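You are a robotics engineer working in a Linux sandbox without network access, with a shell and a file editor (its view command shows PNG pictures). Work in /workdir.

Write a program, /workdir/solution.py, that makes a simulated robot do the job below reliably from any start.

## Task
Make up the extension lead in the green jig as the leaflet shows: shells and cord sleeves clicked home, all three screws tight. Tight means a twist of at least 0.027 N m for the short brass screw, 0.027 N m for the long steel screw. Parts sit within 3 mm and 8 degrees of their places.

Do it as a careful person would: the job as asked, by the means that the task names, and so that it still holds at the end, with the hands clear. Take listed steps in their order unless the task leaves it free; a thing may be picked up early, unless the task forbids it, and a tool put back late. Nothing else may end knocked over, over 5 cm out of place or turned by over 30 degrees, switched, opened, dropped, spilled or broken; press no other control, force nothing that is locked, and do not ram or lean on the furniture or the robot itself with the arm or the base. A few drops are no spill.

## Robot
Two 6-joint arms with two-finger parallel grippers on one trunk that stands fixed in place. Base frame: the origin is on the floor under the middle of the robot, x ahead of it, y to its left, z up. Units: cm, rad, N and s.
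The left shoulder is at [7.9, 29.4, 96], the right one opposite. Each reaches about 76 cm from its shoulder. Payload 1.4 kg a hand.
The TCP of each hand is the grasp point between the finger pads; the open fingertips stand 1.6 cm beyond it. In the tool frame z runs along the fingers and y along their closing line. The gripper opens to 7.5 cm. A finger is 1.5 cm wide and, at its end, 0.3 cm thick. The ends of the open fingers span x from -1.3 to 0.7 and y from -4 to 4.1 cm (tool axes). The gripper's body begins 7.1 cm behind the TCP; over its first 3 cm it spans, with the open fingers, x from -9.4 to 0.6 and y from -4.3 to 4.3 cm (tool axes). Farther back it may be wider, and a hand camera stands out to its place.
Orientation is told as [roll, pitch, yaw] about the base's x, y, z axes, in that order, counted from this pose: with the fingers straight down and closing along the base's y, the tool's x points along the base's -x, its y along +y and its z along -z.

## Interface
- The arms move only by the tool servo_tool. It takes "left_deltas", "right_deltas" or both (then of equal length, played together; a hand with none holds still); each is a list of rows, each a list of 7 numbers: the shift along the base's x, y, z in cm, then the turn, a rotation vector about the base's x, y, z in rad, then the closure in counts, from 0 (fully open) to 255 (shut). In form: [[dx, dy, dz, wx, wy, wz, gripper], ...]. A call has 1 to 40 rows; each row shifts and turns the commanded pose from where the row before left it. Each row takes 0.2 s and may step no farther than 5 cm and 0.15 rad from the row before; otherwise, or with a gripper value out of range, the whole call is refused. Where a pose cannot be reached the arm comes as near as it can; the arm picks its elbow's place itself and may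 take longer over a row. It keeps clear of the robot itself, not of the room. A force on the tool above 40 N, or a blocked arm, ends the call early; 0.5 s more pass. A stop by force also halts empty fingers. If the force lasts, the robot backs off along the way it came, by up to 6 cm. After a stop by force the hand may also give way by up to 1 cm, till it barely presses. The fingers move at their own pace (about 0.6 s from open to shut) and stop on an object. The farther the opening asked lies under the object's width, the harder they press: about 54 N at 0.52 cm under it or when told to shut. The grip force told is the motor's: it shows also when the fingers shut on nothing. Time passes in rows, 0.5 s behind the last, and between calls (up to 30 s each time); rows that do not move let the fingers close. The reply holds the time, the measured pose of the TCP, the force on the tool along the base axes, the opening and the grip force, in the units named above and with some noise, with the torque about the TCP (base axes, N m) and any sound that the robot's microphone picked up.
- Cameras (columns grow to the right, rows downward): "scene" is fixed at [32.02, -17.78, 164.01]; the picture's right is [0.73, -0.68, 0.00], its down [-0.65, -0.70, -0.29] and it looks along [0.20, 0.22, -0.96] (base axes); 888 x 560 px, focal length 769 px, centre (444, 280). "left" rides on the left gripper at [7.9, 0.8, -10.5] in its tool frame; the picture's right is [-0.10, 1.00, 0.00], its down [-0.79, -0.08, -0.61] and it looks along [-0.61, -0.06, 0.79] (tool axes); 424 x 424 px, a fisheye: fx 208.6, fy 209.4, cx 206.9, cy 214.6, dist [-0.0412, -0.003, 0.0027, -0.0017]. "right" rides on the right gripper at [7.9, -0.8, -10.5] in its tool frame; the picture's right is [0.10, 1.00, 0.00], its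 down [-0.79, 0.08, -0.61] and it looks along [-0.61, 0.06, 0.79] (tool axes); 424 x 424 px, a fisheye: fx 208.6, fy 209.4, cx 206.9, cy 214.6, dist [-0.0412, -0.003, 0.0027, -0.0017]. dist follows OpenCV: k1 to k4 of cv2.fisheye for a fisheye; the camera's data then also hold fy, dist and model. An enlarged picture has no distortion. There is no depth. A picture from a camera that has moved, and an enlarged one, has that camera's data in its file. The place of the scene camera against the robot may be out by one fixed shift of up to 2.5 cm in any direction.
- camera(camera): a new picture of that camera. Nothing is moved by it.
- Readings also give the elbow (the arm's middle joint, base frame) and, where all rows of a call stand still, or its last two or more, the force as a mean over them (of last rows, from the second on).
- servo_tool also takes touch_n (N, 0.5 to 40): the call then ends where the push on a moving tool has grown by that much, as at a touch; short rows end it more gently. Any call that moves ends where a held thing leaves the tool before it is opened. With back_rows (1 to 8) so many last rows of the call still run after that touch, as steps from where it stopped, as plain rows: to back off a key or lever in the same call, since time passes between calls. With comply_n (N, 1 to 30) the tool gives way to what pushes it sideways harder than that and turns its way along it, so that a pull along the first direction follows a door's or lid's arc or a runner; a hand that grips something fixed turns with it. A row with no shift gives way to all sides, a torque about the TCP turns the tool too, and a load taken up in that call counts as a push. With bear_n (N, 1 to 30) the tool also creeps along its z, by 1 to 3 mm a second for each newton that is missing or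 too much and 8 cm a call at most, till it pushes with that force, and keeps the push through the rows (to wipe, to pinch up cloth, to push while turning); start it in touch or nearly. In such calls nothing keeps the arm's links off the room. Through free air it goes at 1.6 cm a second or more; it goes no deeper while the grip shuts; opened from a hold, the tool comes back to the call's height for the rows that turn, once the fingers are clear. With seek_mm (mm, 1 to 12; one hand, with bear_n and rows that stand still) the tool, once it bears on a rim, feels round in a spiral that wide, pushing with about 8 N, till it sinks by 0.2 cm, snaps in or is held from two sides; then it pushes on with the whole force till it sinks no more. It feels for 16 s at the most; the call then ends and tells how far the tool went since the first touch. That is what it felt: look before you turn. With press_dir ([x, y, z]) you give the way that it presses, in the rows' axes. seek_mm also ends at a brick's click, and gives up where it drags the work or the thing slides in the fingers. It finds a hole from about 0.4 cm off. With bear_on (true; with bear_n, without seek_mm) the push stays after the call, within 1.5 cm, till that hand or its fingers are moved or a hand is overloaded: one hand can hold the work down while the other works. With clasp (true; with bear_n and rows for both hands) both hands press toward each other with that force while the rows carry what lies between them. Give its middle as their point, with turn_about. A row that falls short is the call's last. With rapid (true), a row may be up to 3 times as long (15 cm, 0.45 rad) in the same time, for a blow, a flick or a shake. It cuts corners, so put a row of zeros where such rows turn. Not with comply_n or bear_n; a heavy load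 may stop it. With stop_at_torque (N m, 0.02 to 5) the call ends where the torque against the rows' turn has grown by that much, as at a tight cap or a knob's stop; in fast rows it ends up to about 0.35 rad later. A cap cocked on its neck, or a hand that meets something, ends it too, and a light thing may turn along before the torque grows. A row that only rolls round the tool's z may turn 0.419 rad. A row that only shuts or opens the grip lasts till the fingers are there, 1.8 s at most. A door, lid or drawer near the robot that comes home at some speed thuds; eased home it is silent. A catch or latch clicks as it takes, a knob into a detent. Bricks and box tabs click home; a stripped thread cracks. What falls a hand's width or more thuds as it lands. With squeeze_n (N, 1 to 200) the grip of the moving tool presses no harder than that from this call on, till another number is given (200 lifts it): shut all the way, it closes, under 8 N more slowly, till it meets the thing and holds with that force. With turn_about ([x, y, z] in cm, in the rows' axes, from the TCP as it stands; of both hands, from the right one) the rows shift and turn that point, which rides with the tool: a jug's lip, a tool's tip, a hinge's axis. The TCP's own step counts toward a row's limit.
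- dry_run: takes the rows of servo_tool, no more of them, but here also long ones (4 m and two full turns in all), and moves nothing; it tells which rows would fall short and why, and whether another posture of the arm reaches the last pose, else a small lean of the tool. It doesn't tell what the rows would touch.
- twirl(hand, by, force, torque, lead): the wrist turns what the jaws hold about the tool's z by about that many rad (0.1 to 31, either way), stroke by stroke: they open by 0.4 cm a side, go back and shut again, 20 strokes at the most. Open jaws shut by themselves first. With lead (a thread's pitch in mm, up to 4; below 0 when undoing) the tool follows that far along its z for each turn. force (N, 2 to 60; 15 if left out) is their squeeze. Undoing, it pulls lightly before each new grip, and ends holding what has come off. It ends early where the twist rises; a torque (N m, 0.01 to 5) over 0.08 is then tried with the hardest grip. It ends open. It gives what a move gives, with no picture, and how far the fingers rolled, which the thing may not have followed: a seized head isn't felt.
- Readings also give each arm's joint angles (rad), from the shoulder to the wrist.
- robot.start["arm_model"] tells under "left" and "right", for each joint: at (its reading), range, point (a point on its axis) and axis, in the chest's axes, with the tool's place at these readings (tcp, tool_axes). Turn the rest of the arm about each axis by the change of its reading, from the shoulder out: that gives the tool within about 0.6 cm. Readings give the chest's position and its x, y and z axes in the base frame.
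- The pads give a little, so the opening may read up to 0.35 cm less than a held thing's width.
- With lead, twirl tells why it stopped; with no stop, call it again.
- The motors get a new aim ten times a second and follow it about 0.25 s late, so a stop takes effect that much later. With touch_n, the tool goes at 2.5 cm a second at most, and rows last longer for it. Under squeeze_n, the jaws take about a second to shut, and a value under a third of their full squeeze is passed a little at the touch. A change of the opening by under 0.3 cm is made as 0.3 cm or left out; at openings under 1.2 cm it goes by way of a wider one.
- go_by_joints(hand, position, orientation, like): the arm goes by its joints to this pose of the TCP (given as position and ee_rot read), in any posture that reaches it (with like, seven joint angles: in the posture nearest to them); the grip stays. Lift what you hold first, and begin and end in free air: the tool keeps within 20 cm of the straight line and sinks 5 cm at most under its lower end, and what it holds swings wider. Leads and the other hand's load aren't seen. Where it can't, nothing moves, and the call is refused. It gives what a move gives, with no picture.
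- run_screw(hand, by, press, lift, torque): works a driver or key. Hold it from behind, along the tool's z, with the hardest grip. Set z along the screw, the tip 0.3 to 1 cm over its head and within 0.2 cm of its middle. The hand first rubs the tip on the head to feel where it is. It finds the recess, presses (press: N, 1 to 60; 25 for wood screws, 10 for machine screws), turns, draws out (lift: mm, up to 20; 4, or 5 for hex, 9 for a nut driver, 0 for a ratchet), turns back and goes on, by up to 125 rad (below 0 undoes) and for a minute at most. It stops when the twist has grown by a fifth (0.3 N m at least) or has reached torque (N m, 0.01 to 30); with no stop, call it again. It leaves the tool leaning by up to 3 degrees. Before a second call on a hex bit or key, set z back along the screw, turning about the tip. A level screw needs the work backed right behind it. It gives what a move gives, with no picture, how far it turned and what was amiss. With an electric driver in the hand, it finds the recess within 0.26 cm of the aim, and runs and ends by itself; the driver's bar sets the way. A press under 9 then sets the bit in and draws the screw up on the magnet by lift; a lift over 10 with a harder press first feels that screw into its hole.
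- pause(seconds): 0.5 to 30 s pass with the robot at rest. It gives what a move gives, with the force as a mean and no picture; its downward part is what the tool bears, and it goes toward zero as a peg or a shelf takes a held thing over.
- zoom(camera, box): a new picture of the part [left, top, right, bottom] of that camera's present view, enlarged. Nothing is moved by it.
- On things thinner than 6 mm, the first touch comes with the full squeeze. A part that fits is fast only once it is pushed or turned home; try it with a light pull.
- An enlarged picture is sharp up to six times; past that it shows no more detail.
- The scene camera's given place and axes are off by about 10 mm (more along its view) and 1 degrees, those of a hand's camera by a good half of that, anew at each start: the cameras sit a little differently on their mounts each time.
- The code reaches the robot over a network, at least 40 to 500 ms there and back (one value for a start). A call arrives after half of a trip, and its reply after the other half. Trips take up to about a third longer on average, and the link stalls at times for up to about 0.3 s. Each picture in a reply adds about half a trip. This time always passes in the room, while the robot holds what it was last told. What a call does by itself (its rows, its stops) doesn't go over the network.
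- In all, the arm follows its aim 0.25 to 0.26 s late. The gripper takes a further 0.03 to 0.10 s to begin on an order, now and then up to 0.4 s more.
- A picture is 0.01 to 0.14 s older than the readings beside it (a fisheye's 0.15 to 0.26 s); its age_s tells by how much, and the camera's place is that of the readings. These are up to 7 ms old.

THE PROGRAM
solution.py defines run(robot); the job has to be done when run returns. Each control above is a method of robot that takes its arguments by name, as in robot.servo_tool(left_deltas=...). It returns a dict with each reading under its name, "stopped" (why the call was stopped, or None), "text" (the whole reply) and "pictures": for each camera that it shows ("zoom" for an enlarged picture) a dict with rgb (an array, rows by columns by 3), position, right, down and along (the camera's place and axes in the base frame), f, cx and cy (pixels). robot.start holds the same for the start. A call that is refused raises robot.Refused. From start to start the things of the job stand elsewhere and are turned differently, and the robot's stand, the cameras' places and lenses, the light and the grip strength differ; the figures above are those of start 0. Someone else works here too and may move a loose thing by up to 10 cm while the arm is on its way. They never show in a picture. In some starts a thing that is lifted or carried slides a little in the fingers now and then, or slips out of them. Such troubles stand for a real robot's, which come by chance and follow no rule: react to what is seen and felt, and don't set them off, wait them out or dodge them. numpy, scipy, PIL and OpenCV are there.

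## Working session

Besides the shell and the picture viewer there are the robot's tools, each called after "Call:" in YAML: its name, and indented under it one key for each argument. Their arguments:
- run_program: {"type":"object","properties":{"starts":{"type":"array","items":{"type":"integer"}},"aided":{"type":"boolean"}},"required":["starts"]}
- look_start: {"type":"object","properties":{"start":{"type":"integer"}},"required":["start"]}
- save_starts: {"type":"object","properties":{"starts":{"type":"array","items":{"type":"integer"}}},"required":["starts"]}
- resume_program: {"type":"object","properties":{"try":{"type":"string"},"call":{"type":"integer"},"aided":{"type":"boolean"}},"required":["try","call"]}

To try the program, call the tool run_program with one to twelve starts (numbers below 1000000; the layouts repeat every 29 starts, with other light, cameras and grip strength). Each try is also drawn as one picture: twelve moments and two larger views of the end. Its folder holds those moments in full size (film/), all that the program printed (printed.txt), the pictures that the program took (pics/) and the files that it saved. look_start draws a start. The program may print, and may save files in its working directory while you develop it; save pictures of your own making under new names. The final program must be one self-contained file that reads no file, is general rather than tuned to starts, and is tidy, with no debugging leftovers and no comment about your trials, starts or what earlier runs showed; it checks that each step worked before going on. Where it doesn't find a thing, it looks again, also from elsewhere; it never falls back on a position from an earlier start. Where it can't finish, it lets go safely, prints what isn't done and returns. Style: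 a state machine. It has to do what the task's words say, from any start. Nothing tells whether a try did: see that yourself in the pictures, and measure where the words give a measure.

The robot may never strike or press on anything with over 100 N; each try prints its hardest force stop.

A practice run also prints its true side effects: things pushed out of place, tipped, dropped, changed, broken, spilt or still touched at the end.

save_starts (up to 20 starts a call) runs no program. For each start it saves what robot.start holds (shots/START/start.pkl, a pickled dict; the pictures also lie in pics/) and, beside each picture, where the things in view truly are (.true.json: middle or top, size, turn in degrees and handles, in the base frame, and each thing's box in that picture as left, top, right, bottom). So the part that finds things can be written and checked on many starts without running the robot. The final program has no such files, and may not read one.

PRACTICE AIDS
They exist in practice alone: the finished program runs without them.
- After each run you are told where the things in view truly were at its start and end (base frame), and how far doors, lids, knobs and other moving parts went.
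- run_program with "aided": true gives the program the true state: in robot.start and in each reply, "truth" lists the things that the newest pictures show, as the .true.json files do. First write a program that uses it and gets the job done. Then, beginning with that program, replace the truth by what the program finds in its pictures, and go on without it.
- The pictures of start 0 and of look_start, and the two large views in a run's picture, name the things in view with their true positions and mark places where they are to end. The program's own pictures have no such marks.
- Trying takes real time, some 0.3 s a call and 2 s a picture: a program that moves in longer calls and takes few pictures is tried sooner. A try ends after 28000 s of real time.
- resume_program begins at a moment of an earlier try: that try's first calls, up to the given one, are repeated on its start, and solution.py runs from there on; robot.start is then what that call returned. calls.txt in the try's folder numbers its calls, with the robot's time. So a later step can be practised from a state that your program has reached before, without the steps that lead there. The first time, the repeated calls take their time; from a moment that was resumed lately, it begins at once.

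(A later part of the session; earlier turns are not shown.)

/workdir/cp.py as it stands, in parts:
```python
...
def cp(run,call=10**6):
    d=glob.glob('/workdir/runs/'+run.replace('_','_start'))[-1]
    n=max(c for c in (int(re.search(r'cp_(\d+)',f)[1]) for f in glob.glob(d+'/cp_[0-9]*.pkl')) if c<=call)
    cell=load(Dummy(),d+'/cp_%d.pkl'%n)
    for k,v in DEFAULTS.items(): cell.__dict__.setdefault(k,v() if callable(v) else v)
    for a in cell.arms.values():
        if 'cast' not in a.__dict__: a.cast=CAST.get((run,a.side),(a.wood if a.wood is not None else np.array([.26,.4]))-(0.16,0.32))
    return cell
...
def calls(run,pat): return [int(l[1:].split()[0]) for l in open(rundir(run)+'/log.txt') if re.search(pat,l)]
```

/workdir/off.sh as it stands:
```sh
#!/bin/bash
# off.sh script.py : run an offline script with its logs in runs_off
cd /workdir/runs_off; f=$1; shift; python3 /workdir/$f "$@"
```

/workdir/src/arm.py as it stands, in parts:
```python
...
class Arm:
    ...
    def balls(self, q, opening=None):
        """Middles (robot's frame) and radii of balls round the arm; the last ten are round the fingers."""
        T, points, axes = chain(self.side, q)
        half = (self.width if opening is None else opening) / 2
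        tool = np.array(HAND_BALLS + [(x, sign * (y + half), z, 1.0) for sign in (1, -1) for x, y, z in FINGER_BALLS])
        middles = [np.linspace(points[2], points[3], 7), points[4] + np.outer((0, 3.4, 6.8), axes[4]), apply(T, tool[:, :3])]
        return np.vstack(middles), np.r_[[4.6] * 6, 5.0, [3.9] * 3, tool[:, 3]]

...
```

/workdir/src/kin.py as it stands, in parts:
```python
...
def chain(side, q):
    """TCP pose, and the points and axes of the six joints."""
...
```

```bash
cd /workdir && for s in 43:431 45:476 47:671 48:691 62:774 62:1123 62:1282; do r=${s%:*}; c=${s#*:}; echo "## $s"; awk -v c=$c '{n=substr($1,2)+0} n>=c-12 && n<=c' runs/080_start$r/log.txt | grep -v look | cut -c1-150 | tail -7; awk -v c=$c '$1>=c-2 && $1<=c' runs/080_start$r/trace.txt | cut -c1-160; done
```

```text
## 43:431
[426 940s] == PICK prong real 1155 cpu 187
[426 940s] route prong 6.014
[426 940s] PICK left tilt=[-13.  -0.] x=[ 0.9 -0.3] open=0.84 cost=0.98 gT=[-0.66  0.   -1.39] w=0.40 drop=0.00 [ -15.18  -11.66   -0.6   -28.53 -176.
[429 967s] spotter 2.095
[430 969s] detour right 1.031 3 [ 1.5   14.321] [1.5   5.207]
[431 987s] trouble the arms are in each other's way
[431 987s] == RECOVER prong real 1308 cpu 217
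429 l n16 cmd   2.38  -3.68  -8.34 | got   2.58  -3.43  -8.23 | lag  -0.32   0.30  -0.51 | F  -2.1  -1.7   0.2 | qlag   0.22   2.59  -3.80   2.91   0.71   0.43 
430 r n2  cmd   0.00   0.00   0.00 | got   0.09  -0.02   0.07 | lag  -0.05  -0.06  -0.03 | F  -0.3   1.1   0.2 | qlag  -0.06  -0.18   0.25  -0.13   0.26   0.06 
431 r EXC the arms are in each other's way [ 1.   -0.03  2.03  0.9  -0.47 -0.61]
## 45:476
[473 962s] route prong 3.564
[473 962s] route prong 0.95
[473 962s] PICK left tilt=[22. -0.] x=[-0.9  0.2] open=1.50 cost=0.20 gT=[-0.73  0.    1.67] w=0.40 drop=0.00 [ -4.17 -12.19  -0.71  14.68  -1.1  169.
[475 973s] spotter 2.017
[475 973s] detour right 2.476 3 [1.5   5.161] [1.5   6.395]
[476 998s] trouble the arms are in each other's way
[476 998s] == RECOVER prong real 1232 cpu 192
474 l n2  cmd   0.00   0.00   0.00 | got  -0.13  -0.29  -0.60 | lag   0.06   0.01   0.17 | F   0.2   1.0  -0.3 | qlag   0.01   2.41  -5.30   3.16  -0.08   0.37 
475 l n26 cmd  -5.33 -14.10  -3.88 | got  -5.22 -14.10  -3.50 | lag  -0.06   0.01  -0.20 | F  -0.1  -0.3   0.4 | qlag  -0.06   0.83  -0.91   0.59   0.31   0.11 
476 r EXC the arms are in each other's way [ 0.68  0.08  1.69  1.04 -0.11 -0.53]
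## 47:671
[660 1637s] == PICK black sleeve real 2458 cpu 383
[660 1637s] route black sleeve 0.627
[660 1637s] PICK right tilt=[0. 0.] x=[-1.  0.] open=1.98 cost=0.00 gT=[1.15 0.   1.43] w=0.88 drop=0.00 [14.8  -2.6   1.05  0.    0.    0.  ]
[663 1663s] spotter 1.6
[664 1665s] detour left 0.125 3 [ 1.5   43.789] [1.5   4.341]
[671 1686s] trouble the arms are in each other's way
[671 1686s] == RECOVER black sleeve real 2520 cpu 393
669 r n4  cmd   0.07  -0.09  -0.89 | got  -0.03  -0.13   0.02 | lag   0.07  -0.15  -1.18 | F  -0.2  -0.4   0.5 | qlag  -0.26   1.31   0.95  -2.37   0.35   1.36 
670 r n5  cmd   0.10   0.03  -0.90 | got   0.00   0.00  -0.01 | lag   0.17  -0.12  -2.07 | F   0.2   0.4   0.8 | qlag  -0.30   2.32   1.51  -4.25   0.14   1.63 
671 r EXC the arms are in each other's way [-0.06  0.73  1.69  0.72  0.02 -1.5 ]
## 48:691
[688 1499s] TRUE [-0.5 -1.7  2.2  0.   0. ] est [-0.44 -1.66  2.17]
[688 1499s] == PICK black sleeve real 2578 cpu 422
[688 1499s] route black sleeve 0.622
[688 1499s] PICK right tilt=[0. 0.] x=[-1.  0.] open=1.98 cost=0.00 gT=[1.15 0.   1.43] w=0.88 drop=0.00 [14.8  -2.6   1.05  0.    0.    0.  ]
[690 1516s] spotter 1.566
[691 1519s] trouble the arms are in each other's way
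[691 1519s] == RECOVER black sleeve real 2590 cpu 425
689 r n2  cmd   0.00   0.00   0.00 | got  -0.06   0.18   0.33 | lag   0.03  -0.01  -0.03 | F  -0.1   0.6  -0.4 | qlag  -0.12  -0.03   0.14  -0.08   0.21   0.15 
690 r n35 cmd  14.16  -0.88  -1.35 | got  14.05  -1.02  -1.35 | lag   0.15   0.13  -0.03 | F   0.0   1.7  -0.1 | qlag  -0.05  -0.33   0.61  -0.97  -0.34  -0.23 
691 l EXC the arms are in each other's way [-1.29  0.96  1.    0.65  0.68  0.89]
## 62:774
[771 1556s] step LAY 2.153 False
[771 1556s] == LAY prong real 2593 cpu 421
[771 1556s] PUT right tilt=[ 4. -0.] x=[-1.  0.] open=1.50 cost=0.31 gT=[-0.17 -0.01  1.37] w=0.40 drop=0.20 [ -4.5    2.     1.79  14.38  -0.   179.4
[773 1574s] spotter 1.999
[773 1574s] detour left 0.25 3 [ 1.5   29.096] [1.5   4.436]
[774 1610s] trouble the arms are in each other's way
[774 1610s] == RECOVER prong real 2761 cpu 456
772 l n18 cmd -29.69  -3.81   5.40 | got -29.45  -3.92   5.29 | lag  -0.23   0.03   0.01 | F   0.1   1.2   0.1 | qlag  -0.16  -0.76   0.81  -0.90   1.05   0.34 
773 r n24 cmd   8.14   8.73  -8.34 | got   7.95   8.83  -8.18 | lag   0.22  -0.04  -0.18 | F   0.1  -0.8   0.2 | qlag  -0.18   0.41  -0.36   0.54  -0.18  -0.04 
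774 l EXC the arms are in each other's way [-1.3   0.84  1.13  1.25  0.85  1.33]
## 62:1123
[1122 2466s] == ROUTE black sleeve real 3934 cpu 766
[1122 2466s] step SEAT 0.002 True
[1122 2466s] == SEAT black sleeve real 3934 cpu 766
[1122 2466s] PUT right tilt=[ 0. -2.] x=[-1.  0.] open=1.98 cost=0.00 gT=[1.15 0.   1.43] w=0.88 drop=0.10 [5.02 0.   0.86 0.   0.   0.  ]
[1123 2468s] trouble the arms are in each other's way
[1123 2468s] == RECOVER black sleeve real 3936 cpu 766
[1123 2468s] detour left 0.5 3 [1.5   4.155] [ 1.5   39.411]
1123 r EXC the arms are in each other's way [ 0.04  0.53  1.91  0.71 -0.   -1.58]
## 62:1282
[1279 2729s] == PICK cream upper shell real 4132 cpu 808
[1279 2729s] route cream upper shell 0.228
[1279 2729s] PICK right tilt=[ 0. -1.] x=[-0.8 -0.6] open=4.80 cost=0.21 gT=[-2.44  0.    1.98] w=3.70 drop=0.00 [-19.98  -0.34   0.08  -0.82   0.05  
[1281 2736s] spotter 2.056
[1281 2736s] detour left 0.529 2 [ 1.5   12.775] [1.5   5.689]
[1282 2749s] trouble the arms are in each other's way
[1282 2749s] == RECOVER cream upper shell real 4149 cpu 819
1280 r n2  cmd   0.00   0.00   0.00 | got   0.09   0.06   0.01 | lag   0.41   0.04   0.09 | F  -0.1   1.2  -0.5 | qlag  -0.26  -0.46   0.50  -0.28  -0.66  -0.23
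1281 r n18 cmd -26.10  -7.02  -2.44 | got -26.06  -6.94  -1.69 | lag   0.36  -0.04  -0.66 | F  -0.2   0.6   0.5 | qlag  -0.15  -0.17   1.80  -1.45  -0.37  -0.05
1282 l EXC the arms are in each other's way [-0.98  0.14  1.61  1.29  0.58  1.14]
```

```bash
cd /workdir && cat > t22.py <<'E'
from cp import *
names=['fore%d'%k for k in range(7)]+['w0','w1','w2','h13','h9','cam','brk']+['f']*10
def extra(arm):
    T,p,a=chain(arm.side,arm.q); return np.linspace(p[1],p[2],7)[:-1]
for run in '080_43 080_44 080_45 080_47 080_48 080_62'.split():
    for c in calls(run,"trouble the arms")[:12:2] if run!='080_62' else calls(run,"trouble the arms"):
        cell=cp(run,c); L,R=cell.arms['left'],cell.arms['right']
        (a,ra),(b,rb)=L.balls(L.q),R.balls(R.q)
        D=np.linalg.norm(a[:,None]-b,axis=2)-ra[:,None]-rb; i,j=np.unravel_index(D.argmin(),D.shape)
        D2=np.linalg.norm(a[:,None]-extra(R),axis=2)-ra[:,None]; i2,j2=np.unravel_index(D2.argmin(),D2.shape)
        D3=np.linalg.norm(b[:,None]-extra(L),axis=2)-rb[:,None]; i3,j3=np.unravel_index(D3.argmin(),D3.shape)
        print(run,c,'berth',cell.berth,'L',L.q.round(1),'R',R.q.round(1),'%.1f %s-%s'%(D.min(),names[i],names[j]),'| L %s to R upper%d axis %.1f'%(names[i2],j2,D2.min()),'| R %s to L upper%d %.1f'%(names[i3],j3,D3.min()))
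E
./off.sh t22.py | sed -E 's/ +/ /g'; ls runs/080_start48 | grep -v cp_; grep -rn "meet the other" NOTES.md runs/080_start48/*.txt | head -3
```

```text
080_43 431 berth 3.5 L [-0.7 1. 1.1 1.1 0.2 2. ] R [ 1. -0. 2. 0.9 -0.5 -0.6] 2.8 fore3-f | L cam to R upper0 axis 34.7 | R w2 to L upper5 14.4
080_43 465 berth 5.5 L [-0.7 1. 1.1 1.1 0.2 1.9] R [ 1.1 -0. 2. 1. -0.5 -0.8] 3.8 fore3-f | L cam to R upper0 axis 34.6 | R w2 to L upper5 12.0
080_43 499 berth 5.5 L [-0.7 1. 1.1 1.1 0.2 1.9] R [ 1.1 0. 2. 1. -0.5 -0.9] 3.9 fore1-w2 | L cam to R upper0 axis 34.7 | R w2 to L upper5 11.5
080_43 534 berth 5.5 L [-0.7 1. 1.1 1.1 0.2 1.9] R [ 1.1 0. 2. 1. -0.5 -0.8] 3.9 fore3-f | L cam to R upper0 axis 34.8 | R w2 to L upper5 11.6
080_43 568 berth 5.5 L [-0.7 1. 1.1 1.1 0.2 1.9] R [ 1.1 0. 2. 1. -0.5 -0.9] 3.9 fore1-w2 | L cam to R upper0 axis 35.0 | R w2 to L upper5 11.4
080_43 603 berth 5.5 L [-0.8 0.8 1.5 0.5 0.2 0.5] R [ 0. -0. 1.9 1. -0. -0. ] 14.4 w2-f | L fore6 to R upper1 axis 37.3 | R f to L upper5 43.8
080_44 324 berth 3.5 L [-1.2 0.2 1.1 0.8 0.5 1.3] R [ 0.5 0.4 2.3 0.5 -0.2 -1.7] 4.9 f-fore3 | L cam to R upper5 axis 12.2 | R cam to L upper0 39.3
080_44 358 berth 5.5 L [-1.2 0.2 1.1 0.8 0.5 1.3] R [ 0.5 0.4 2.3 0.5 -0.2 -1.7] 4.7 f-fore3 | L cam to R upper5 axis 11.9 | R cam to L upper0 39.2
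080_44 397 berth 5.5 L [-1.2 0.3 1. 0.8 0.5 1.3] R [ 0.5 0.4 2.2 0.5 -0.2 -1.7] 4.1 f-fore2 | L cam to R upper5 axis 11.4 | R cam to L upper0 39.3
080_44 433 berth 5.5 L [-1.2 0.2 1.1 0.8 0.5 1.3] R [ 0.5 0.4 2.3 0.5 -0.2 -1.7] 4.7 f-fore3 | L cam to R upper5 axis 11.8 | R cam to L upper0 39.3
080_44 470 berth 5.5 L [-1.2 0.2 1.2 0.7 0.5 1.3] R [ 0.5 0.4 2.3 0.4 -0.2 -1.7] 4.8 f-fore3 | L cam to R upper5 axis 11.9 | R cam to L upper0 39.2
080_44 506 berth 5.5 L [0. 0. 1.9 1. 0. 0. ] R [ 0.6 0.2 2.5 0. -0.2 -0.4] 32.2 f-w2 | L fore1 to R upper5 axis 52.1 | R f to L upper0 45.4
080_45 476 berth 3.5 L [-0.8 1.2 1. 1.2 0.3 -1. ] R [ 0.7 0.1 1.7 1. -0.1 -0.5] -0.4 fore4-f | L fore4 to R upper2 axis 35.3 | R f to L upper5 18.3
080_45 511 berth 5.5 L [-0.8 1.2 1. 1.2 0.3 -1. ] R [ 0.9 0. 1.9 1.1 -0.5 -0.8] 0.3 fore4-f | L fore4 to R upper1 axis 35.5 | R w2 to L upper5 15.6
080_45 547 berth 5.5 L [-0.8 1.2 1. 1.2 0.3 -1. ] R [ 0.9 0. 1.9 1.1 -0.5 -0.7] -0.1 fore4-f | L fore4 to R upper1 axis 35.5 | R w2 to L upper5 15.6
080_45 583 berth 5.5 L [-0.8 1.2 1. 1.2 0.3 -1. ] R [ 0.9 0. 1.9 1.1 -0.5 -0.8] 0.4 fore4-f | L fore4 to R upper1 axis 35.6 | R w2 to L upper5 15.6
080_45 619 berth 5.5 L [-0.8 1.2 1. 1.2 0.3 -1. ] R [ 0.9 0. 1.9 1.1 -0.5 -0.8] 0.4 fore4-f | L fore4 to R upper1 axis 35.6 | R w2 to L upper5 15.6
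080_45 655 berth 5.5 L [-0.6 0.6 1.9 0.3 0. -0. ] R [ 0. 0. 1.9 1. -0. -0. ] 25.8 w2-f | L fore6 to R upper1 axis 44.7 | R fore3 to L upper5 48.3
080_47 671 berth 3.5 L [-1.3 1. 0.9 0.8 0.7 0.9] R [-0.1 0.7 1.7 0.7 0. -1.5] 3.9 w2-fore1 | L w2 to R upper4 axis 4.0 | R fore0 to L upper5 39.6
080_47 704 berth 5.5 L [-1.3 0.8 1.1 0.8 0.7 1. ] R [-0.1 0.7 1.7 0.7 0. -1.5] 5.6 w2-fore0 | L w2 to R upper3 axis 3.4 | R fore0 to L upper5 41.6
080_47 727 berth 5.5 L [-1.3 0.8 1.1 0.9 0.7 1. ] R [-0. 0.7 1.7 0.8 0.4 1.5] 5.6 w2-fore0 | L w2 to R upper3 axis 3.3 | R fore0 to L upper5 40.7
080_47 765 berth 5.5 L [-1.3 0.8 1.1 0.8 0.7 1. ] R [-0.1 0.7 1.7 0.7 0. -1.5] 5.6 w2-fore0 | L w2 to R upper3 axis 3.4 | R fore0 to L upper5 41.5
080_47 797 berth 5.5 L [-1.3 0.8 1.1 0.8 0.7 1. ] R [-0.1 0.7 1.7 0.7 0. -1.5] 5.5 w2-fore0 | L w2 to R upper3 axis 3.3 | R fore0 to L upper5 41.4
080_47 819 berth 5.5 L [-1.3 0.8 1.1 0.9 0.7 1. ] R [-0.1 0.7 1.7 0.7 0. -1.5] 5.5 w2-fore0 | L w2 to R upper3 axis 3.3 | R fore0 to L upper5 41.4
080_48 691 berth 3.5 L [-1.3 1. 1. 0.6 0.7 0.9] R [-0.1 0.7 1.7 0.7 0. -1.5] 3.9 w2-fore1 | L w2 to R upper4 axis 3.7 | R fore0 to L upper5 40.4
080_48 723 berth 5.5 L [-1.3 0.9 1. 0.9 0.8 0.9] R [-0.1 0.7 1.7 0.7 0. -1.5] 6.7 w2-fore1 | L w2 to R upper3 axis 3.4 | R fore0 to L upper5 40.8
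080_48 755 berth 5.5 L [-1.3 0.9 1.1 0.9 0.8 0.9] R [-0.1 0.7 1.7 0.7 0. -1.5] 7.2 w2-fore1 | L w2 to R upper3 axis 3.6 | R fore0 to L upper5 40.9
080_48 787 berth 5.5 L [-1.3 0.9 1. 0.9 0.8 0.9] R [-0.1 0.7 1.7 0.7 0. -1.5] 6.7 w2-fore1 | L w2 to R upper3 axis 3.5 | R fore0 to L upper5 40.8
080_48 819 berth 5.5 L [-1.3 0.9 1.1 0.9 0.8 0.9] R [-0.1 0.7 1.7 0.7 0. -1.5] 7.1 w2-fore1 | L w2 to R upper3 axis 3.5 | R fore0 to L upper5 41.0
080_62 774 berth 3.5 L [-1.3 0.8 1.1 1.3 0.8 1.3] R [ 0.3 0.7 1.6 0.7 0.1 -1.8] 3.0 fore6-fore0 | L w2 to R upper3 axis 4.5 | R fore0 to L upper5 34.5
080_62 1123 berth 3.5 L [-1.3 0.8 1.2 0.4 0.6 0.7] R [ 0. 0.5 1.9 0.7 -0. -1.6] 4.2 w2-fore2 | L w2 to R upper3 axis 3.6 | R fore0 to L upper5 39.0
080_62 1124 berth 4.5 L [-1.3 0.8 1.2 0.4 0.6 0.7] R [ 0. 0.5 1.9 0.7 -0. -1.6] 4.2 w2-fore2 | L w2 to R upper3 axis 3.5 | R fore0 to L upper5 39.0
080_62 1126 berth 5.5 L [-1.3 0.8 1.3 0.4 0.6 0.7] R [ 0. 0.5 1.9 0.7 -0. -1.6] 4.9 w2-fore2 | L w2 to R upper3 axis 3.8 | R fore0 to L upper5 39.1
080_62 1282 berth 3.5 L [-1. 0.1 1.6 1.3 0.6 1.1] R [ 0.7 1.1 0.9 1.1 0. -1.6] 2.6 f-fore4 | L w2 to R upper5 axis 14.9 | R cam to L upper0 32.7
080_62 1301 berth 4.5 L [-1. 0.1 1.6 1.3 0.6 1.1] R [ 0.7 1.1 0.9 1.1 0. -1.6] 2.1 f-fore4 | L w2 to R upper5 axis 15.2 | R cam to L upper0 32.7
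calls.txt
dbg
film
film.png
log.txt
pics
printed.txt
solution.py
trace.txt
```

```bash
cd /workdir && awk '{n=substr($1,2)+0} n>=175 && n<=300' runs/080_start42/log.txt | grep -E "shut|trouble|== |look" | cut -c1-130 | tail -32 | head -24; awk '$1>=190 && $1<=208' runs/080_start42/trace.txt | cut -c1-200;  awk '$1>=238 && $1<=254' runs/080_start45/trace.txt | cut -c1-200; awk '$1>=243 && $1<=256' runs/079_start42/trace.txt | cut -c1-200
```

```text
[186 434s] look #60 l 0.56 u2=5 jig:0.57/670(32) | h:-0.00,-0.07,0.03,0.1,0.2,-0.0
[187 434s] == NEXT cream lower shell real 695 cpu 115
[187 434s] == DRAG cream lower shell real 695 cpu 115
[193 446s] look #63 r 0.64/0.60 u2=23 jig:0.67/2199(104) f:0.87/144(23) f:0.84/139(21) | j:-0.02,0.01,-0.06,-0.1,-1.0,0.0 h:0.12,0
[196 450s] look #64 r 0.65/0.59 u2=6 jig:0.67/2281(105) f:0.89/148(24) f:0.86/146(23) | j:0.00,0.00,-0.01,0.0,0.1,-0.0 h:0.01,0.01
[201 458s] shut [ 0.015  0.071 -0.025 -0.006  0.002 -0.002] 4.54 4.6 55.2
[203 461s] trouble the right hand is held up
[203 461s] == RECOVER cream lower shell real 719 cpu 118
[205 465s] == DRAG cream lower shell real 721 cpu 118
[211 471s] look #65 r 0.65/0.59 u2=12 jig:0.72/1941(111) f:0.89/147(24) f:0.88/145(24) | j:0.14,-0.30,0.01,0.0,0.6,-3.8 h:-0.00,0.
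[217 478s] look #66 r 0.67/0.58 u2=13 jig:0.66/2263(104) f:0.91/144(24) f:0.89/145(24) | j:0.00,-0.00,0.02,-0.1,0.3,0.0 h:0.00,0.0
[227 492s] shut [-0.026  0.053  0.031  0.    -0.    -0.001] 4.54 4.6 54.6
[229 495s] trouble the right hand is held up
[229 495s] == RECOVER cream lower shell real 746 cpu 122
[231 499s] == DRAG cream lower shell real 748 cpu 122
[236 504s] look #67 r 0.65/0.60 u2=14 jig:0.70/2208(110) f:0.90/141(24) f:0.88/143(23) | j:0.04,-0.21,-0.04,-0.0,-1.0,-3.3 h:0.01,
[243 512s] look #68 r 0.67/0.59 u2=6 jig:0.68/2292(108) f:0.82/147(21) f:0.88/150(24) | j:-0.00,0.00,-0.00,0.0,0.0,0.0 h:0.00,0.00
[249 521s] shut [-0.099  0.016  0.121  0.002  0.001  0.003] 4.54 4.6 54.8
[251 524s] trouble the right hand is held up
[251 524s] == RECOVER cream lower shell real 771 cpu 125
[253 528s] == DRAG cream lower shell real 773 cpu 125
[258 533s] look #69 r 0.65/0.60 u2=8 jig:0.71/2090(111) f:0.87/144(23) f:0.88/147(23) | j:-0.01,-0.38,-0.00,0.1,0.0,-3.9 h:0.00,0.
[265 540s] look #70 r 0.68/0.58 u2=5 jig:0.70/2199(110) f:0.77/147(19) f:0.87/150(23) | j:-0.00,-0.00,0.00,0.0,-0.0,-0.0 h:0.00,0.
[274 553s] shut [-0.01  -0.117  0.178  0.004 -0.001  0.002] 4.54 4.6 55.1
190 l n8  cmd   2.34  -0.28   7.18 | got   2.21  -0.42   6.40 | lag   0.14   0.11   0.57 | F   0.5   2.8  -0.6 | qlag  -0.07  -0.53  -0.15  -0.05  -0.07   0.46 | at -15.85   0.10  10.89 w7.46  
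191 r n3  cmd  -0.19   0.04  -0.53 | got  -0.28   0.29  -0.30 | lag  -0.11  -0.19  -0.42 | F   0.3   3.4  -0.4 | qlag   0.09   0.54   0.07  -0.12   0.22  -0.05 | at   3.86  -2.36   4.14 w5.69  
194 r n6  cmd  -0.10  -0.33  -1.18 | got  -0.17  -0.40  -1.32 | lag  -0.02  -0.06  -0.28 | F   0.3  -0.8   1.4 | qlag   0.08   0.31   0.05  -0.18  -0.14  -0.16 | at   3.81  -2.64   2.84 w5.69  
197 r n2  cmd   0.09   0.05  -0.05 | got   0.09   0.03  -0.10 | lag   0.04  -0.00  -0.26 | F   0.1  -3.1   0.6 | qlag   0.05   0.37  -0.16  -0.06  -0.26  -0.07 | at   3.84  -2.64   2.78 w5.69  
198 r n3  cmd   0.03   0.03  -0.30 | got   0.04   0.03  -0.22 | lag   0.02   0.00  -0.34 | F  -0.4  -1.3   0.4 | qlag   0.16   0.30   0.10  -0.42  -0.51  -0.19 | at   3.88  -2.62   2.56 w5.69  
199 r n3  cmd   0.01   0.02  -0.30 | got  -0.01   0.12  -0.24 | lag   0.04  -0.09  -0.40 | F  -0.7   0.3   0.3 | qlag   0.12   0.29   0.29  -0.46  -0.43  -0.18 | at   3.86  -2.51   2.32 w5.69  
200 r n3  cmd   0.02  -0.05  -0.30 | got   0.02   0.01  -0.25 | lag   0.04  -0.15  -0.45 | F  -0.7  -0.8   1.0 | qlag   0.15   0.53  -0.07   0.02  -0.49  -0.20 | at   3.87  -2.50   2.07 w5.69  
201 r n2  cmd   0.00   0.00   0.00 | got   0.01  -0.04  -0.03 | lag   0.03  -0.11  -0.42 | F   0.4  -1.0   1.2 | qlag   0.10   0.54  -0.11  -0.04  -0.33  -0.17 | at   3.88  -2.55   2.04 w4.54  
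202 r n6  cmd   0.77  -3.67  -1.04 | got   0.13  -0.28  -0.06 | lag   0.67  -3.50  -1.40 | F  -0.7   4.9   2.8 | qlag   0.10   1.28   1.03   5.57  -1.03   0.70 | at   4.01  -2.83   1.98 w4.54  
203 r n2  cmd   0.00   0.00   0.00 | got   0.13  -0.85  -0.20 | lag   0.54  -2.65  -1.20 | F  -0.6   2.3   1.2 | qlag   0.16   1.06   0.95   3.85  -1.12   0.45 | at   4.14  -3.70   1.76 w6.36  
204 r n8  cmd   0.00   0.11   2.70 | got   0.21  -0.83   1.06 | lag   0.33  -1.71   0.45 | F  -0.4   2.5   0.2 | qlag   0.02  -0.51   0.01   4.38  -0.44   0.71 | at   4.34  -4.53   2.82 w6.36  
205 r n6  cmd  -0.12   0.60   1.65 | got   0.18  -1.29   1.66 | lag   0.03   0.18   0.44 | F  -0.1  -0.2  -2.0 | qlag   0.10  -0.29  -0.72   0.70  -0.45   0.34 | at   4.51  -5.84   4.46 w6.34  
206 r n2  cmd   0.00   0.00   0.00 | got  -0.01  -0.07   0.02 | lag   0.04   0.25   0.42 | F   0.1  -0.8  -0.4 | qlag   0.11  -0.29  -0.72   0.56  -0.55   0.11 | at   4.50  -5.91   4.48 w5.74  
207 r n8  cmd  -0.53   2.79  -0.68 | got  -0.52   3.24   0.20 | lag   0.03  -0.20  -0.47 | F  -0.1  -0.2   0.4 | qlag  -0.02   0.66  -0.09   0.15   0.05  -0.21 | at   3.96  -2.65   4.72 w5.74  
208 r n4  cmd   0.04  -0.17  -0.78 | got   0.03  -0.44  -1.08 | lag   0.04   0.06  -0.17 | F   0.2  -0.1   0.4 | qlag  -0.00   0.46  -0.52   0.29  -0.17  -0.14 | at   3.99  -3.10   3.63 w5.74  
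240 l n5  cmd  -0.06   0.09  -1.04 | got  -0.02   0.04  -0.97 | lag  -0.01  -0.04  -0.26 | F   1.7   0.6   0.7 | qlag   0.11   0.57  -0.40   0.30  -0.36   0.41 | at  -3.95  -2.62   3.00 w5.70  
241 l n2  cmd  -0.04   0.04  -0.11 | got  -0.10  -0.03  -0.19 | lag   0.05   0.03  -0.18 | F  -0.4  -1.0   0.7 | qlag   0.09   0.50  -0.43   0.16  -0.41   0.35 | at  -4.05  -2.66   2.80 w5.70  
242 l n2  cmd   0.02   0.06   0.01 | got   0.08   0.10  -0.11 | lag  -0.01  -0.00  -0.06 | F  -0.3  -0.7  -0.1 | qlag   0.16   0.07   0.15  -0.17  -0.47   0.22 | at  -3.96  -2.55   2.69 w5.70  
245 l n2  cmd  -0.12   0.08  -0.05 | got  -0.11   0.13  -0.01 | lag  -0.07  -0.00  -0.10 | F   0.1  -0.5   0.4 | qlag   0.19   0.00   0.34  -0.32  -0.34   0.25 | at  -3.94  -2.54   2.65 w5.70  
246 l n3  cmd  -0.05  -0.01  -0.30 | got   0.01   0.05  -0.12 | lag  -0.13  -0.06  -0.28 | F   0.1  -0.5  -0.1 | qlag   0.25   0.11   0.59  -0.57  -0.42   0.19 | at  -3.93  -2.49   2.53 w5.70  
247 l n2  cmd  -0.06  -0.05  -0.16 | got  -0.03  -0.04  -0.07 | lag  -0.16  -0.07  -0.37 | F   0.7   0.1   0.6 | qlag   0.28   0.16   0.71  -0.74  -0.42   0.16 | at  -3.95  -2.52   2.47 w5.70  
248 l n3  cmd  -0.04  -0.03  -0.30 | got   0.02  -0.03  -0.26 | lag  -0.22  -0.07  -0.41 | F   0.5  -0.2   0.4 | qlag   0.35   0.17   0.79  -0.82  -0.42   0.09 | at  -3.93  -2.55   2.21 w5.70  
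249 l n3  cmd  -0.06  -0.01  -0.21 | got  -0.14  -0.05  -0.28 | lag  -0.14  -0.03  -0.34 | F   0.1  -0.5   0.5 | qlag   0.27   0.20   0.57  -0.69  -0.40   0.18 | at  -4.07  -2.59   1.93 w5.70  
250 l n2  cmd   0.00   0.00   0.00 | got   0.01   0.08  -0.01 | lag  -0.15  -0.11  -0.33 | F   0.0  -2.1   0.7 | qlag   0.28   0.23   0.48  -0.44  -0.45   0.02 | at  -4.06  -2.52   1.92 w4.53  
251 l n6  cmd   1.52  -3.14  -0.22 | got   0.33  -0.34   0.07 | lag   1.04  -2.91  -0.62 | F  -2.4   1.8   2.4 | qlag  -0.95   0.43   1.79   2.34  -3.82  -0.73 | at  -3.72  -2.85   1.98 w4.53  
252 l n3  cmd   0.18  -0.35  -0.08 | got  -0.02  -0.13  -0.04 | lag   1.24  -3.13  -0.65 | F  -1.8   4.6   2.4 | qlag  -1.42  -0.03   2.62   1.72  -3.44  -0.35 | at  -3.75  -2.99   1.95 w4.53  
253 l n2  cmd   0.00   0.00   0.00 | got   0.55  -0.86  -0.28 | lag   0.69  -2.27  -0.38 | F  -1.4   2.9   0.5 | qlag  -0.98   0.08   1.32   2.15  -2.03  -0.36 | at  -3.21  -3.85   1.68 w6.36  
254 l n8  cmd  -0.00   0.08   2.70 | got   0.08  -1.76   1.67 | lag   0.61  -0.43   0.65 | F  -0.7  -0.2  -0.1 | qlag  -0.45  -0.98   0.75   0.05  -1.21  -0.04 | at  -3.11  -5.58   3.30 w6.33  
243 r n2  cmd  -0.00   0.09  -0.03 | got   0.03   0.20   0.05 | lag   0.13  -0.12  -0.26 | F   0.2  -0.9  -0.5 | qlag  -0.09   0.11   0.41  -0.38  -0.13   0.23 | at   3.84  -2.56   2.29 w5.70  
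244 r n3  cmd  -0.02  -0.02  -0.27 | got   0.09  -0.25  -0.45 | lag   0.01   0.10  -0.08 | F   0.2   0.3  -0.7 | qlag   0.01   0.16  -0.15  -0.19  -0.11   0.13 | at   3.94  -2.83   1.84 w5.70  
245 r n2  cmd   0.00   0.00   0.00 | got  -0.03   0.15   0.05 | lag   0.04  -0.04  -0.13 | F  -0.2   0.1   0.5 | qlag  -0.03   0.23  -0.14   0.10  -0.06   0.25 | at   3.91  -2.68   1.89 w4.55  
246 r n6  cmd   0.73  -3.68  -1.03 | got   0.08  -0.30  -0.12 | lag   0.69  -3.43  -1.04 | F  -0.8   1.9   0.5 | qlag  -0.02   0.76   1.27   5.49  -0.87   1.06 | at   3.98  -2.99   1.76 w4.55  
247 r n3  cmd   0.17  -0.46   0.08 | got   0.12  -0.05   0.10 | lag   0.74  -3.85  -1.06 | F  -2.2   5.9   1.6 | qlag  -0.06   0.19   2.43   5.19  -0.81   1.19 | at   4.10  -3.05   1.87 w4.55  
248 r n3  cmd   0.08  -0.41   0.02 | got   0.05  -0.44  -0.06 | lag   0.77  -3.82  -0.98 | F  -2.0   6.8   1.1 | qlag   0.03   0.18   2.11   5.34  -1.24   2.45 | at   4.14  -3.50   1.81 w4.55  
249 r n4  cmd   0.36  -0.75   0.04 | got   0.30  -0.56  -0.02 | lag   0.83  -4.01  -0.93 | F  -2.8   7.2   2.2 | qlag   0.03  -0.09   2.48   5.33  -1.42   2.94 | at   4.44  -4.08   1.80 w4.55  
250 r n2  cmd   0.07  -0.23   0.07 | got   0.05  -0.63   0.03 | lag   0.85  -3.61  -0.89 | F  -1.8   5.5   0.7 | qlag  -0.00   0.44   1.31   5.71  -1.54   3.15 | at   4.49  -4.72   1.84 w4.55  
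251 r n3  cmd   0.25  -0.40   0.03 | got   0.19  -0.31  -0.02 | lag   0.92  -3.71  -0.84 | F  -2.2   4.2   0.4 | qlag  -0.11   0.11   1.86   5.34  -1.51   3.39 | at   4.67  -5.03   1.82 w4.55  
252 r n5  cmd   0.33  -0.86   0.04 | got   0.36  -0.84   0.02 | lag   0.89  -3.74  -0.82 | F  -2.1   5.6   0.5 | qlag  -0.05  -0.09   2.20   5.07  -1.63   2.85 | at   5.03  -5.89   1.85 w4.55  
253 r n6  cmd  -0.67   3.75   0.96 | got  -0.17   0.21   0.05 | lag   0.39  -0.20   0.10 | F  -0.7   1.3   0.6 | qlag  -0.12  -0.41   0.13   0.43  -1.00   1.89 | at   4.86  -5.67   1.91 w4.55  
254 r n2  cmd   0.00   0.00   0.00 | got   0.18  -0.20  -0.06 | lag   0.21   0.01   0.16 | F  -0.5   1.6  -0.9 | qlag  -0.12  -0.32   0.00   0.19  -0.45   0.89 | at   5.04  -5.88   1.85 w6.35  
255 r n11 cmd   0.00  -0.00   3.70 | got   0.03  -0.22   3.37 | lag   0.18   0.22   0.49 | F  -0.1   0.9  -1.4 | qlag  -0.07  -0.80   0.03   0.04  -0.51   0.20 | at   5.07  -6.06   5.20 w6.35  
```

```bash
cd /workdir && cat src/parts.py
```

```text
from fit import *

# ---------------------------------------------------------------- the things of the job
# Board and jig axes: x toward the cord ends, y away from the robot, z up from the board's top.


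def mirrored(*pieces):
    return [p * (1, s, 1) for p in pieces for s in (1, -1)]


def rounded(x0, x1, y0, y1, z0, z1, k):
    return np.vstack([box(x0, x1, y0 + k, y1 - k, z0 + k, z1 - k), box(x0 + k, x1 - k, y0, y1, z0 + k, z1 - k),
                      box(x0 + k, x1 - k, y0 + k, y1 - k, z0, z1)])


def wire(points, radius):
    pieces, a = [], np.arange(12) * np.pi / 6
    for p, q in zip(np.array(points[:-1]), np.array(points[1:])):
        t = unit(np.r_[q - p, 0])
        rim = radius * (np.outer(np.cos(a), (-t[1], t[0], 0)) + np.outer(np.sin(a), (0, 0, 1)))
        pieces.append(np.vstack([np.r_[p, 0] - 0.02 * t + rim, np.r_[q, 0] + 0.02 * t + rim]))
    return pieces


JIG_TOP, JIG_CLEAR, BLOCK_Y, PLUG_X, PLUG_Y = 1.4, 1.55, -2.6, 2.2, 3.2
BLOCK_SEAM, PLUG_SEAM = 0.9, 0.7
BLOCK_SCREWS, PLUG_SCREW, RAIL_X, POLE_Y = (-1.9, 0.9), -0.46, -0.5, 0.95
DRIVER_STAND = np.array([-28.8, 6.3, 4.25])
TABLE_Z, TABLE_EDGE = -1.0, -12.7


def jig_pieces():
    def pin(x, y, top):
        return lathe([(JIG_TOP - 0.05, 0.197), (top - 0.31, 0.197), (top, 0.065)], x, y, 16)
    pieces = [rounded(-7.5, 7.5, -6.2, 6.2, 0.2, JIG_TOP, 0.11), box(-1.29, -0.95, 1.91, 4.49, 1.3, 1.9)]
    for s in (1, -1):
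        pieces += [pin(x, BLOCK_Y + s * y, 2.8) for x, y in ((4.1, 2.1), (-4.1, 2.1), (5.05, 1.2), (-5.05, 1.2))]
        pieces += [pin(x, PLUG_Y + s * y, 2.6) for x, y in ((0.65, 1.65), (3.65, 1.2), (4.3, 0.75))]
    return pieces


def board_pieces():
    pieces = [box(-31.95, 37.95, -10.68, 10.65, TABLE_Z, 0),
              lathe([(-0.05, 1.4), (DRIVER_STAND[2], 1.4)], *DRIVER_STAND[:2], 24),
              box(-13.4, -13.0, -0.7, 2.3, -0.05, 0.6), box(-10.2, -9.8, -0.7, 2.3, -0.05, 0.6),
              box(-13.4, -9.5, 6.1, 7.9, -0.05, 0.6), box(-24.35, -16.65, 5.8, 8.6, -0.05, 0.6)]
    pieces += [lathe([(-0.05, 0.7), (0.9, 0.7)], -28.8, y, 16) for y in (-1.0, -4.5, -8.0)]
    for y in (-5.0, -8.5):
        for x in (-23.3, -17.7):
            pieces += [box(x - 0.4, x + 0.4, y - 0.59, y + 0.59, -0.05, 0.75)]
            pieces += [box(x - 0.4, x + 0.4, y + s * 0.29, y + s * 0.59, 0.7, 1.05) for s in (1, -1)]
    for y in (-4.5, -8.0):
        pieces += [box(-12.8, -12.4, y - 0.39, y + 0.39, -0.05, 1.05), box(-10.9, -10.1, y - 0.39, y + 0.39, -0.05, 0.75)]
    for y in (3.2, -2.6):
        pieces += [box(14.8, 16.6, y - 0.5, y + 0.5, -0.05, 0.6), box(13.75, 14.15, y - 0.25, y + 0.25, -0.05, 0.95)]
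    return pieces


def block_lower():
    h = BLOCK_SEAM
    pieces = [box(-4.79, 4.79, -1.83, 1.83, 0, 0.2), box(-4.79, -4.6, -1.83, 1.83, 0, h), box(4.09, 4.79, -1.83, 1.83, 0, 0.69)]
    pieces += mirrored(box(-4.79, 4.79, 1.63, 1.83, 0, h), box(4.09, 4.79, 0.3, 1.83, 0, h))
    pieces += [lathe([(0.15, 0.38), (0.89, 0.38)], x, 0, 16) for x in BLOCK_SCREWS]
    tab = ((0.28, 0.15), (0.43, 0.15), (0.43, 0.73), (0.4, 0.73), (0.28, 0.52))
    stop = ((3.75, 0.15), (3.93, 0.15), (3.93, 0.54), (3.88, 0.54), (3.75, 0.41))
    for s in (1, -1):
        pieces += mirrored(*[np.array([(x + d, POLE_Y + s * y, z) for d in (-0.3, 0.3) for y, z in tab]) for x in (-2.9, 1.9)])
        pieces += mirrored(np.array([(RAIL_X + s * x, POLE_Y + d, z) for d in (-0.25, 0.25) for x, z in stop]))
    return Solid(pieces, 0.1, [ring(x, 0, 0.89, 0.23, 12) for x in BLOCK_SCREWS])


def block_upper():
    a, b, h, k = 4.8, 1.85, 1.13, 0.11
    body = np.vstack([box(-a, a, k - b, b - k, 0, h - k), box(k - a, a - k, -b, b, 0, h - k), box(k - a, a - k, k - b, b - k, 0, h)])
    holes = [ring(x, 0, h, 0.32, 16) for x in BLOCK_SCREWS]
    holes += [ring(RAIL_X + x, y, h, 0.246, 16) for x in (-2.8, 0, 2.8) for y in (POLE_Y, -POLE_Y)]
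    return Solid([body], 0.1, holes)


PLUG_OUTLINE = ((-1.85, 1.43), (-1.68, 1.43), (-1.5, 1.37), (0.14, 1.37), (0.49, 1.28), (0.84, 0.98), (1.15, 0.86),
                (1.45, 0.86), (1.73, 0.96), (1.85, 0.96))


def plug_slab(height):
    return [prism([(x, s * y) for x, y in PLUG_OUTLINE[a:b] for s in (1, -1)], 0, height)
            for a, b in ((0, 3), (2, 6), (5, 7), (6, 8), (7, 10))]


def plug_lower():
    h = 0.68
    pieces = plug_slab(0.15)
    for (x0, y0), (x1, y1) in zip(PLUG_OUTLINE[:-1], PLUG_OUTLINE[1:]):
        pieces += mirrored(prism([(x0, y0), (x1, y1), (x1, y1 - 0.14), (x0, y0 - 0.14)], 0, h))
    pieces += [box(-1.85, -1.66, -0.74, 0.74, 0, h), box(-1.85, -1.66, -1.35, 1.35, 0, 0.49), box(1.16, 1.52, -0.8, 0.8, 0, 0.5),
               box(1.67, 1.85, -0.88, 0.88, 0, 0.5), lathe([(0.05, 0.38), (h, 0.38)], PLUG_SCREW, 0, 16)]
    pieces += mirrored(box(-1.85, -1.66, 1.17, 1.38, 0, h), box(-1.75, -0.76, 0.56, 0.66, 0, h), box(-0.75, -0.67, 0.65, 1.3, 0, 0.48),
                       box(1.16, 1.52, 0.3, 0.8, 0, h), box(1.67, 1.85, 0.3, 0.88, 0, h))
    return Solid(pieces, 0.07, [ring(PLUG_SCREW, 0, h, 0.16, 12)])


def sleeve(bends, end):
    lead = [(-1.05, 0.1)] + bends
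    return Solid([rounded(0, 1.8, -0.44, 0.44, -0.45, 0.45, 0.04), box(-1.07, 0.1, -0.25, 0.25, -0.1, 0.14)]
                 + mirrored(*wire(lead, 0.1), *wire([bends[-1], (end, POLE_Y)], 0.06)), 0.07)


def prong():
    pin = lathe([(-1.35, 0.1), (-1.2, 0.2), (0.68, 0.2)], 0.15, 0, 16)[:, ::-1]
    foot = np.vstack([box(0.63, 1.35, -0.25, 0.25, -0.25, -0.02), box(0.7, 1.28, -0.18, 0.18, -0.35, -0.02)])
    return Solid([pin, box(0.63, 0.97, -0.24, 0.24, -0.05, 0.35), foot], 0.05)


def rail():
    strip = np.vstack([box(-3.7, 3.7, -0.24, 0.24, -0.43, -0.27), box(-3.6, 3.6, -0.14, 0.14, -0.55, -0.27)])
    clips = mirrored(*[box(x - 0.4, x + 0.4, 0.16, 0.21, -0.3, 0.56) for x in (-2.8, 0, 2.8)])
    return Solid([strip, box(-3.18, 3.18, -0.03, 0.03, -0.3, 0.33)] + clips, 0.08)


def screw(length):
    """Its origin is the top of the head, and z points from the tip to the head."""
    return Solid([lathe([(-0.255, 0.272), (0, 0.272)], sides=16),
                  lathe([(-length, 0.04), (0.17 - length, 0.145), (-0.1, 0.145)], sides=12)], 0.04)


def driver():
    """Its origin is the middle of the blade's edge."""
    return Solid([lathe([(0.9, 0.19), (6.4, 0.19)], sides=12), lathe([(6.18, 0.8), (6.4, 1.02), (7.42, 0.82)], sides=24),
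                  lathe([(7.42, 0.82), (8.27, 1.03), (13.0, 1.04), (13.4, 0.62)], sides=24)], 0.15,
                 plain=[lathe([(0, 0.15), (1.0, 0.19)], sides=8)])


SOLIDS = {
    "jig": Solid(jig_pieces(), 0.12),
    "board": Solid(board_pieces(), 0.12, [ring(-28.8, y, 0.9, 0.19, 12) for y in (-1.0, -4.5, -8.0)] + [ring(*DRIVER_STAND, 0.41, 16)]),
    "cream lower shell": block_lower(),
    "cream upper shell": block_upper(),
    "white lower shell": plug_lower(),
    "white upper shell": Solid(plug_slab(0.66), 0.07, [ring(PLUG_SCREW, 0, 0.68, 0.295, 16)]),
    "black sleeve": sleeve([(-1.24, 0.25), (-1.38, 0.86), (-1.53, POLE_Y), (-1.7, POLE_Y)], -2.11),
    "white sleeve": sleeve([(-1.36, 0.24), (-1.94, 0.82), (-2.29, POLE_Y), (-2.73, POLE_Y)], -3.13),
    "prong": prong(),
    "rail": rail(),
    "steel screw": screw(1.8),
    "brass screw": screw(1.4),
    "screwdriver": driver(),
}
for name in ("prong", "rail", "brass screw"):
    SOLIDS[name].brass = True
SIDE, OVER = rx(np.pi / 2), rx(np.pi)
RESTS = {
    "prong": (ry(-0.16), SIDE, SIDE.T, OVER), "rail": (np.eye(3), SIDE, OVER), "cream upper shell": (np.eye(3), OVER),
    "steel screw": (ry(0.085 - np.pi / 2),), "brass screw": (ry(0.115 - np.pi / 2),),
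}


def rests(kind):
    """The turns in which a part can lie on a level place."""
    return RESTS.get(kind, (np.eye(3),))


def lying(kind, R):
    """The pose of a part, turned like that, that lies on a level place with its middle over the origin."""
    solid = SOLIDS[kind]
    return pose(R, -np.r_[(R @ solid.middle)[:2], (solid.corners @ R[2]).min()])


def spins(count):
    return [pose(rz(2 * np.pi * k / count)) for k in range(count)]


def likenesses(kind):
    """The turns that leave a part as it was."""
    return spins(2 if kind == "rail" else 8 if "screw" in kind and kind != "screwdriver" else 1)
```

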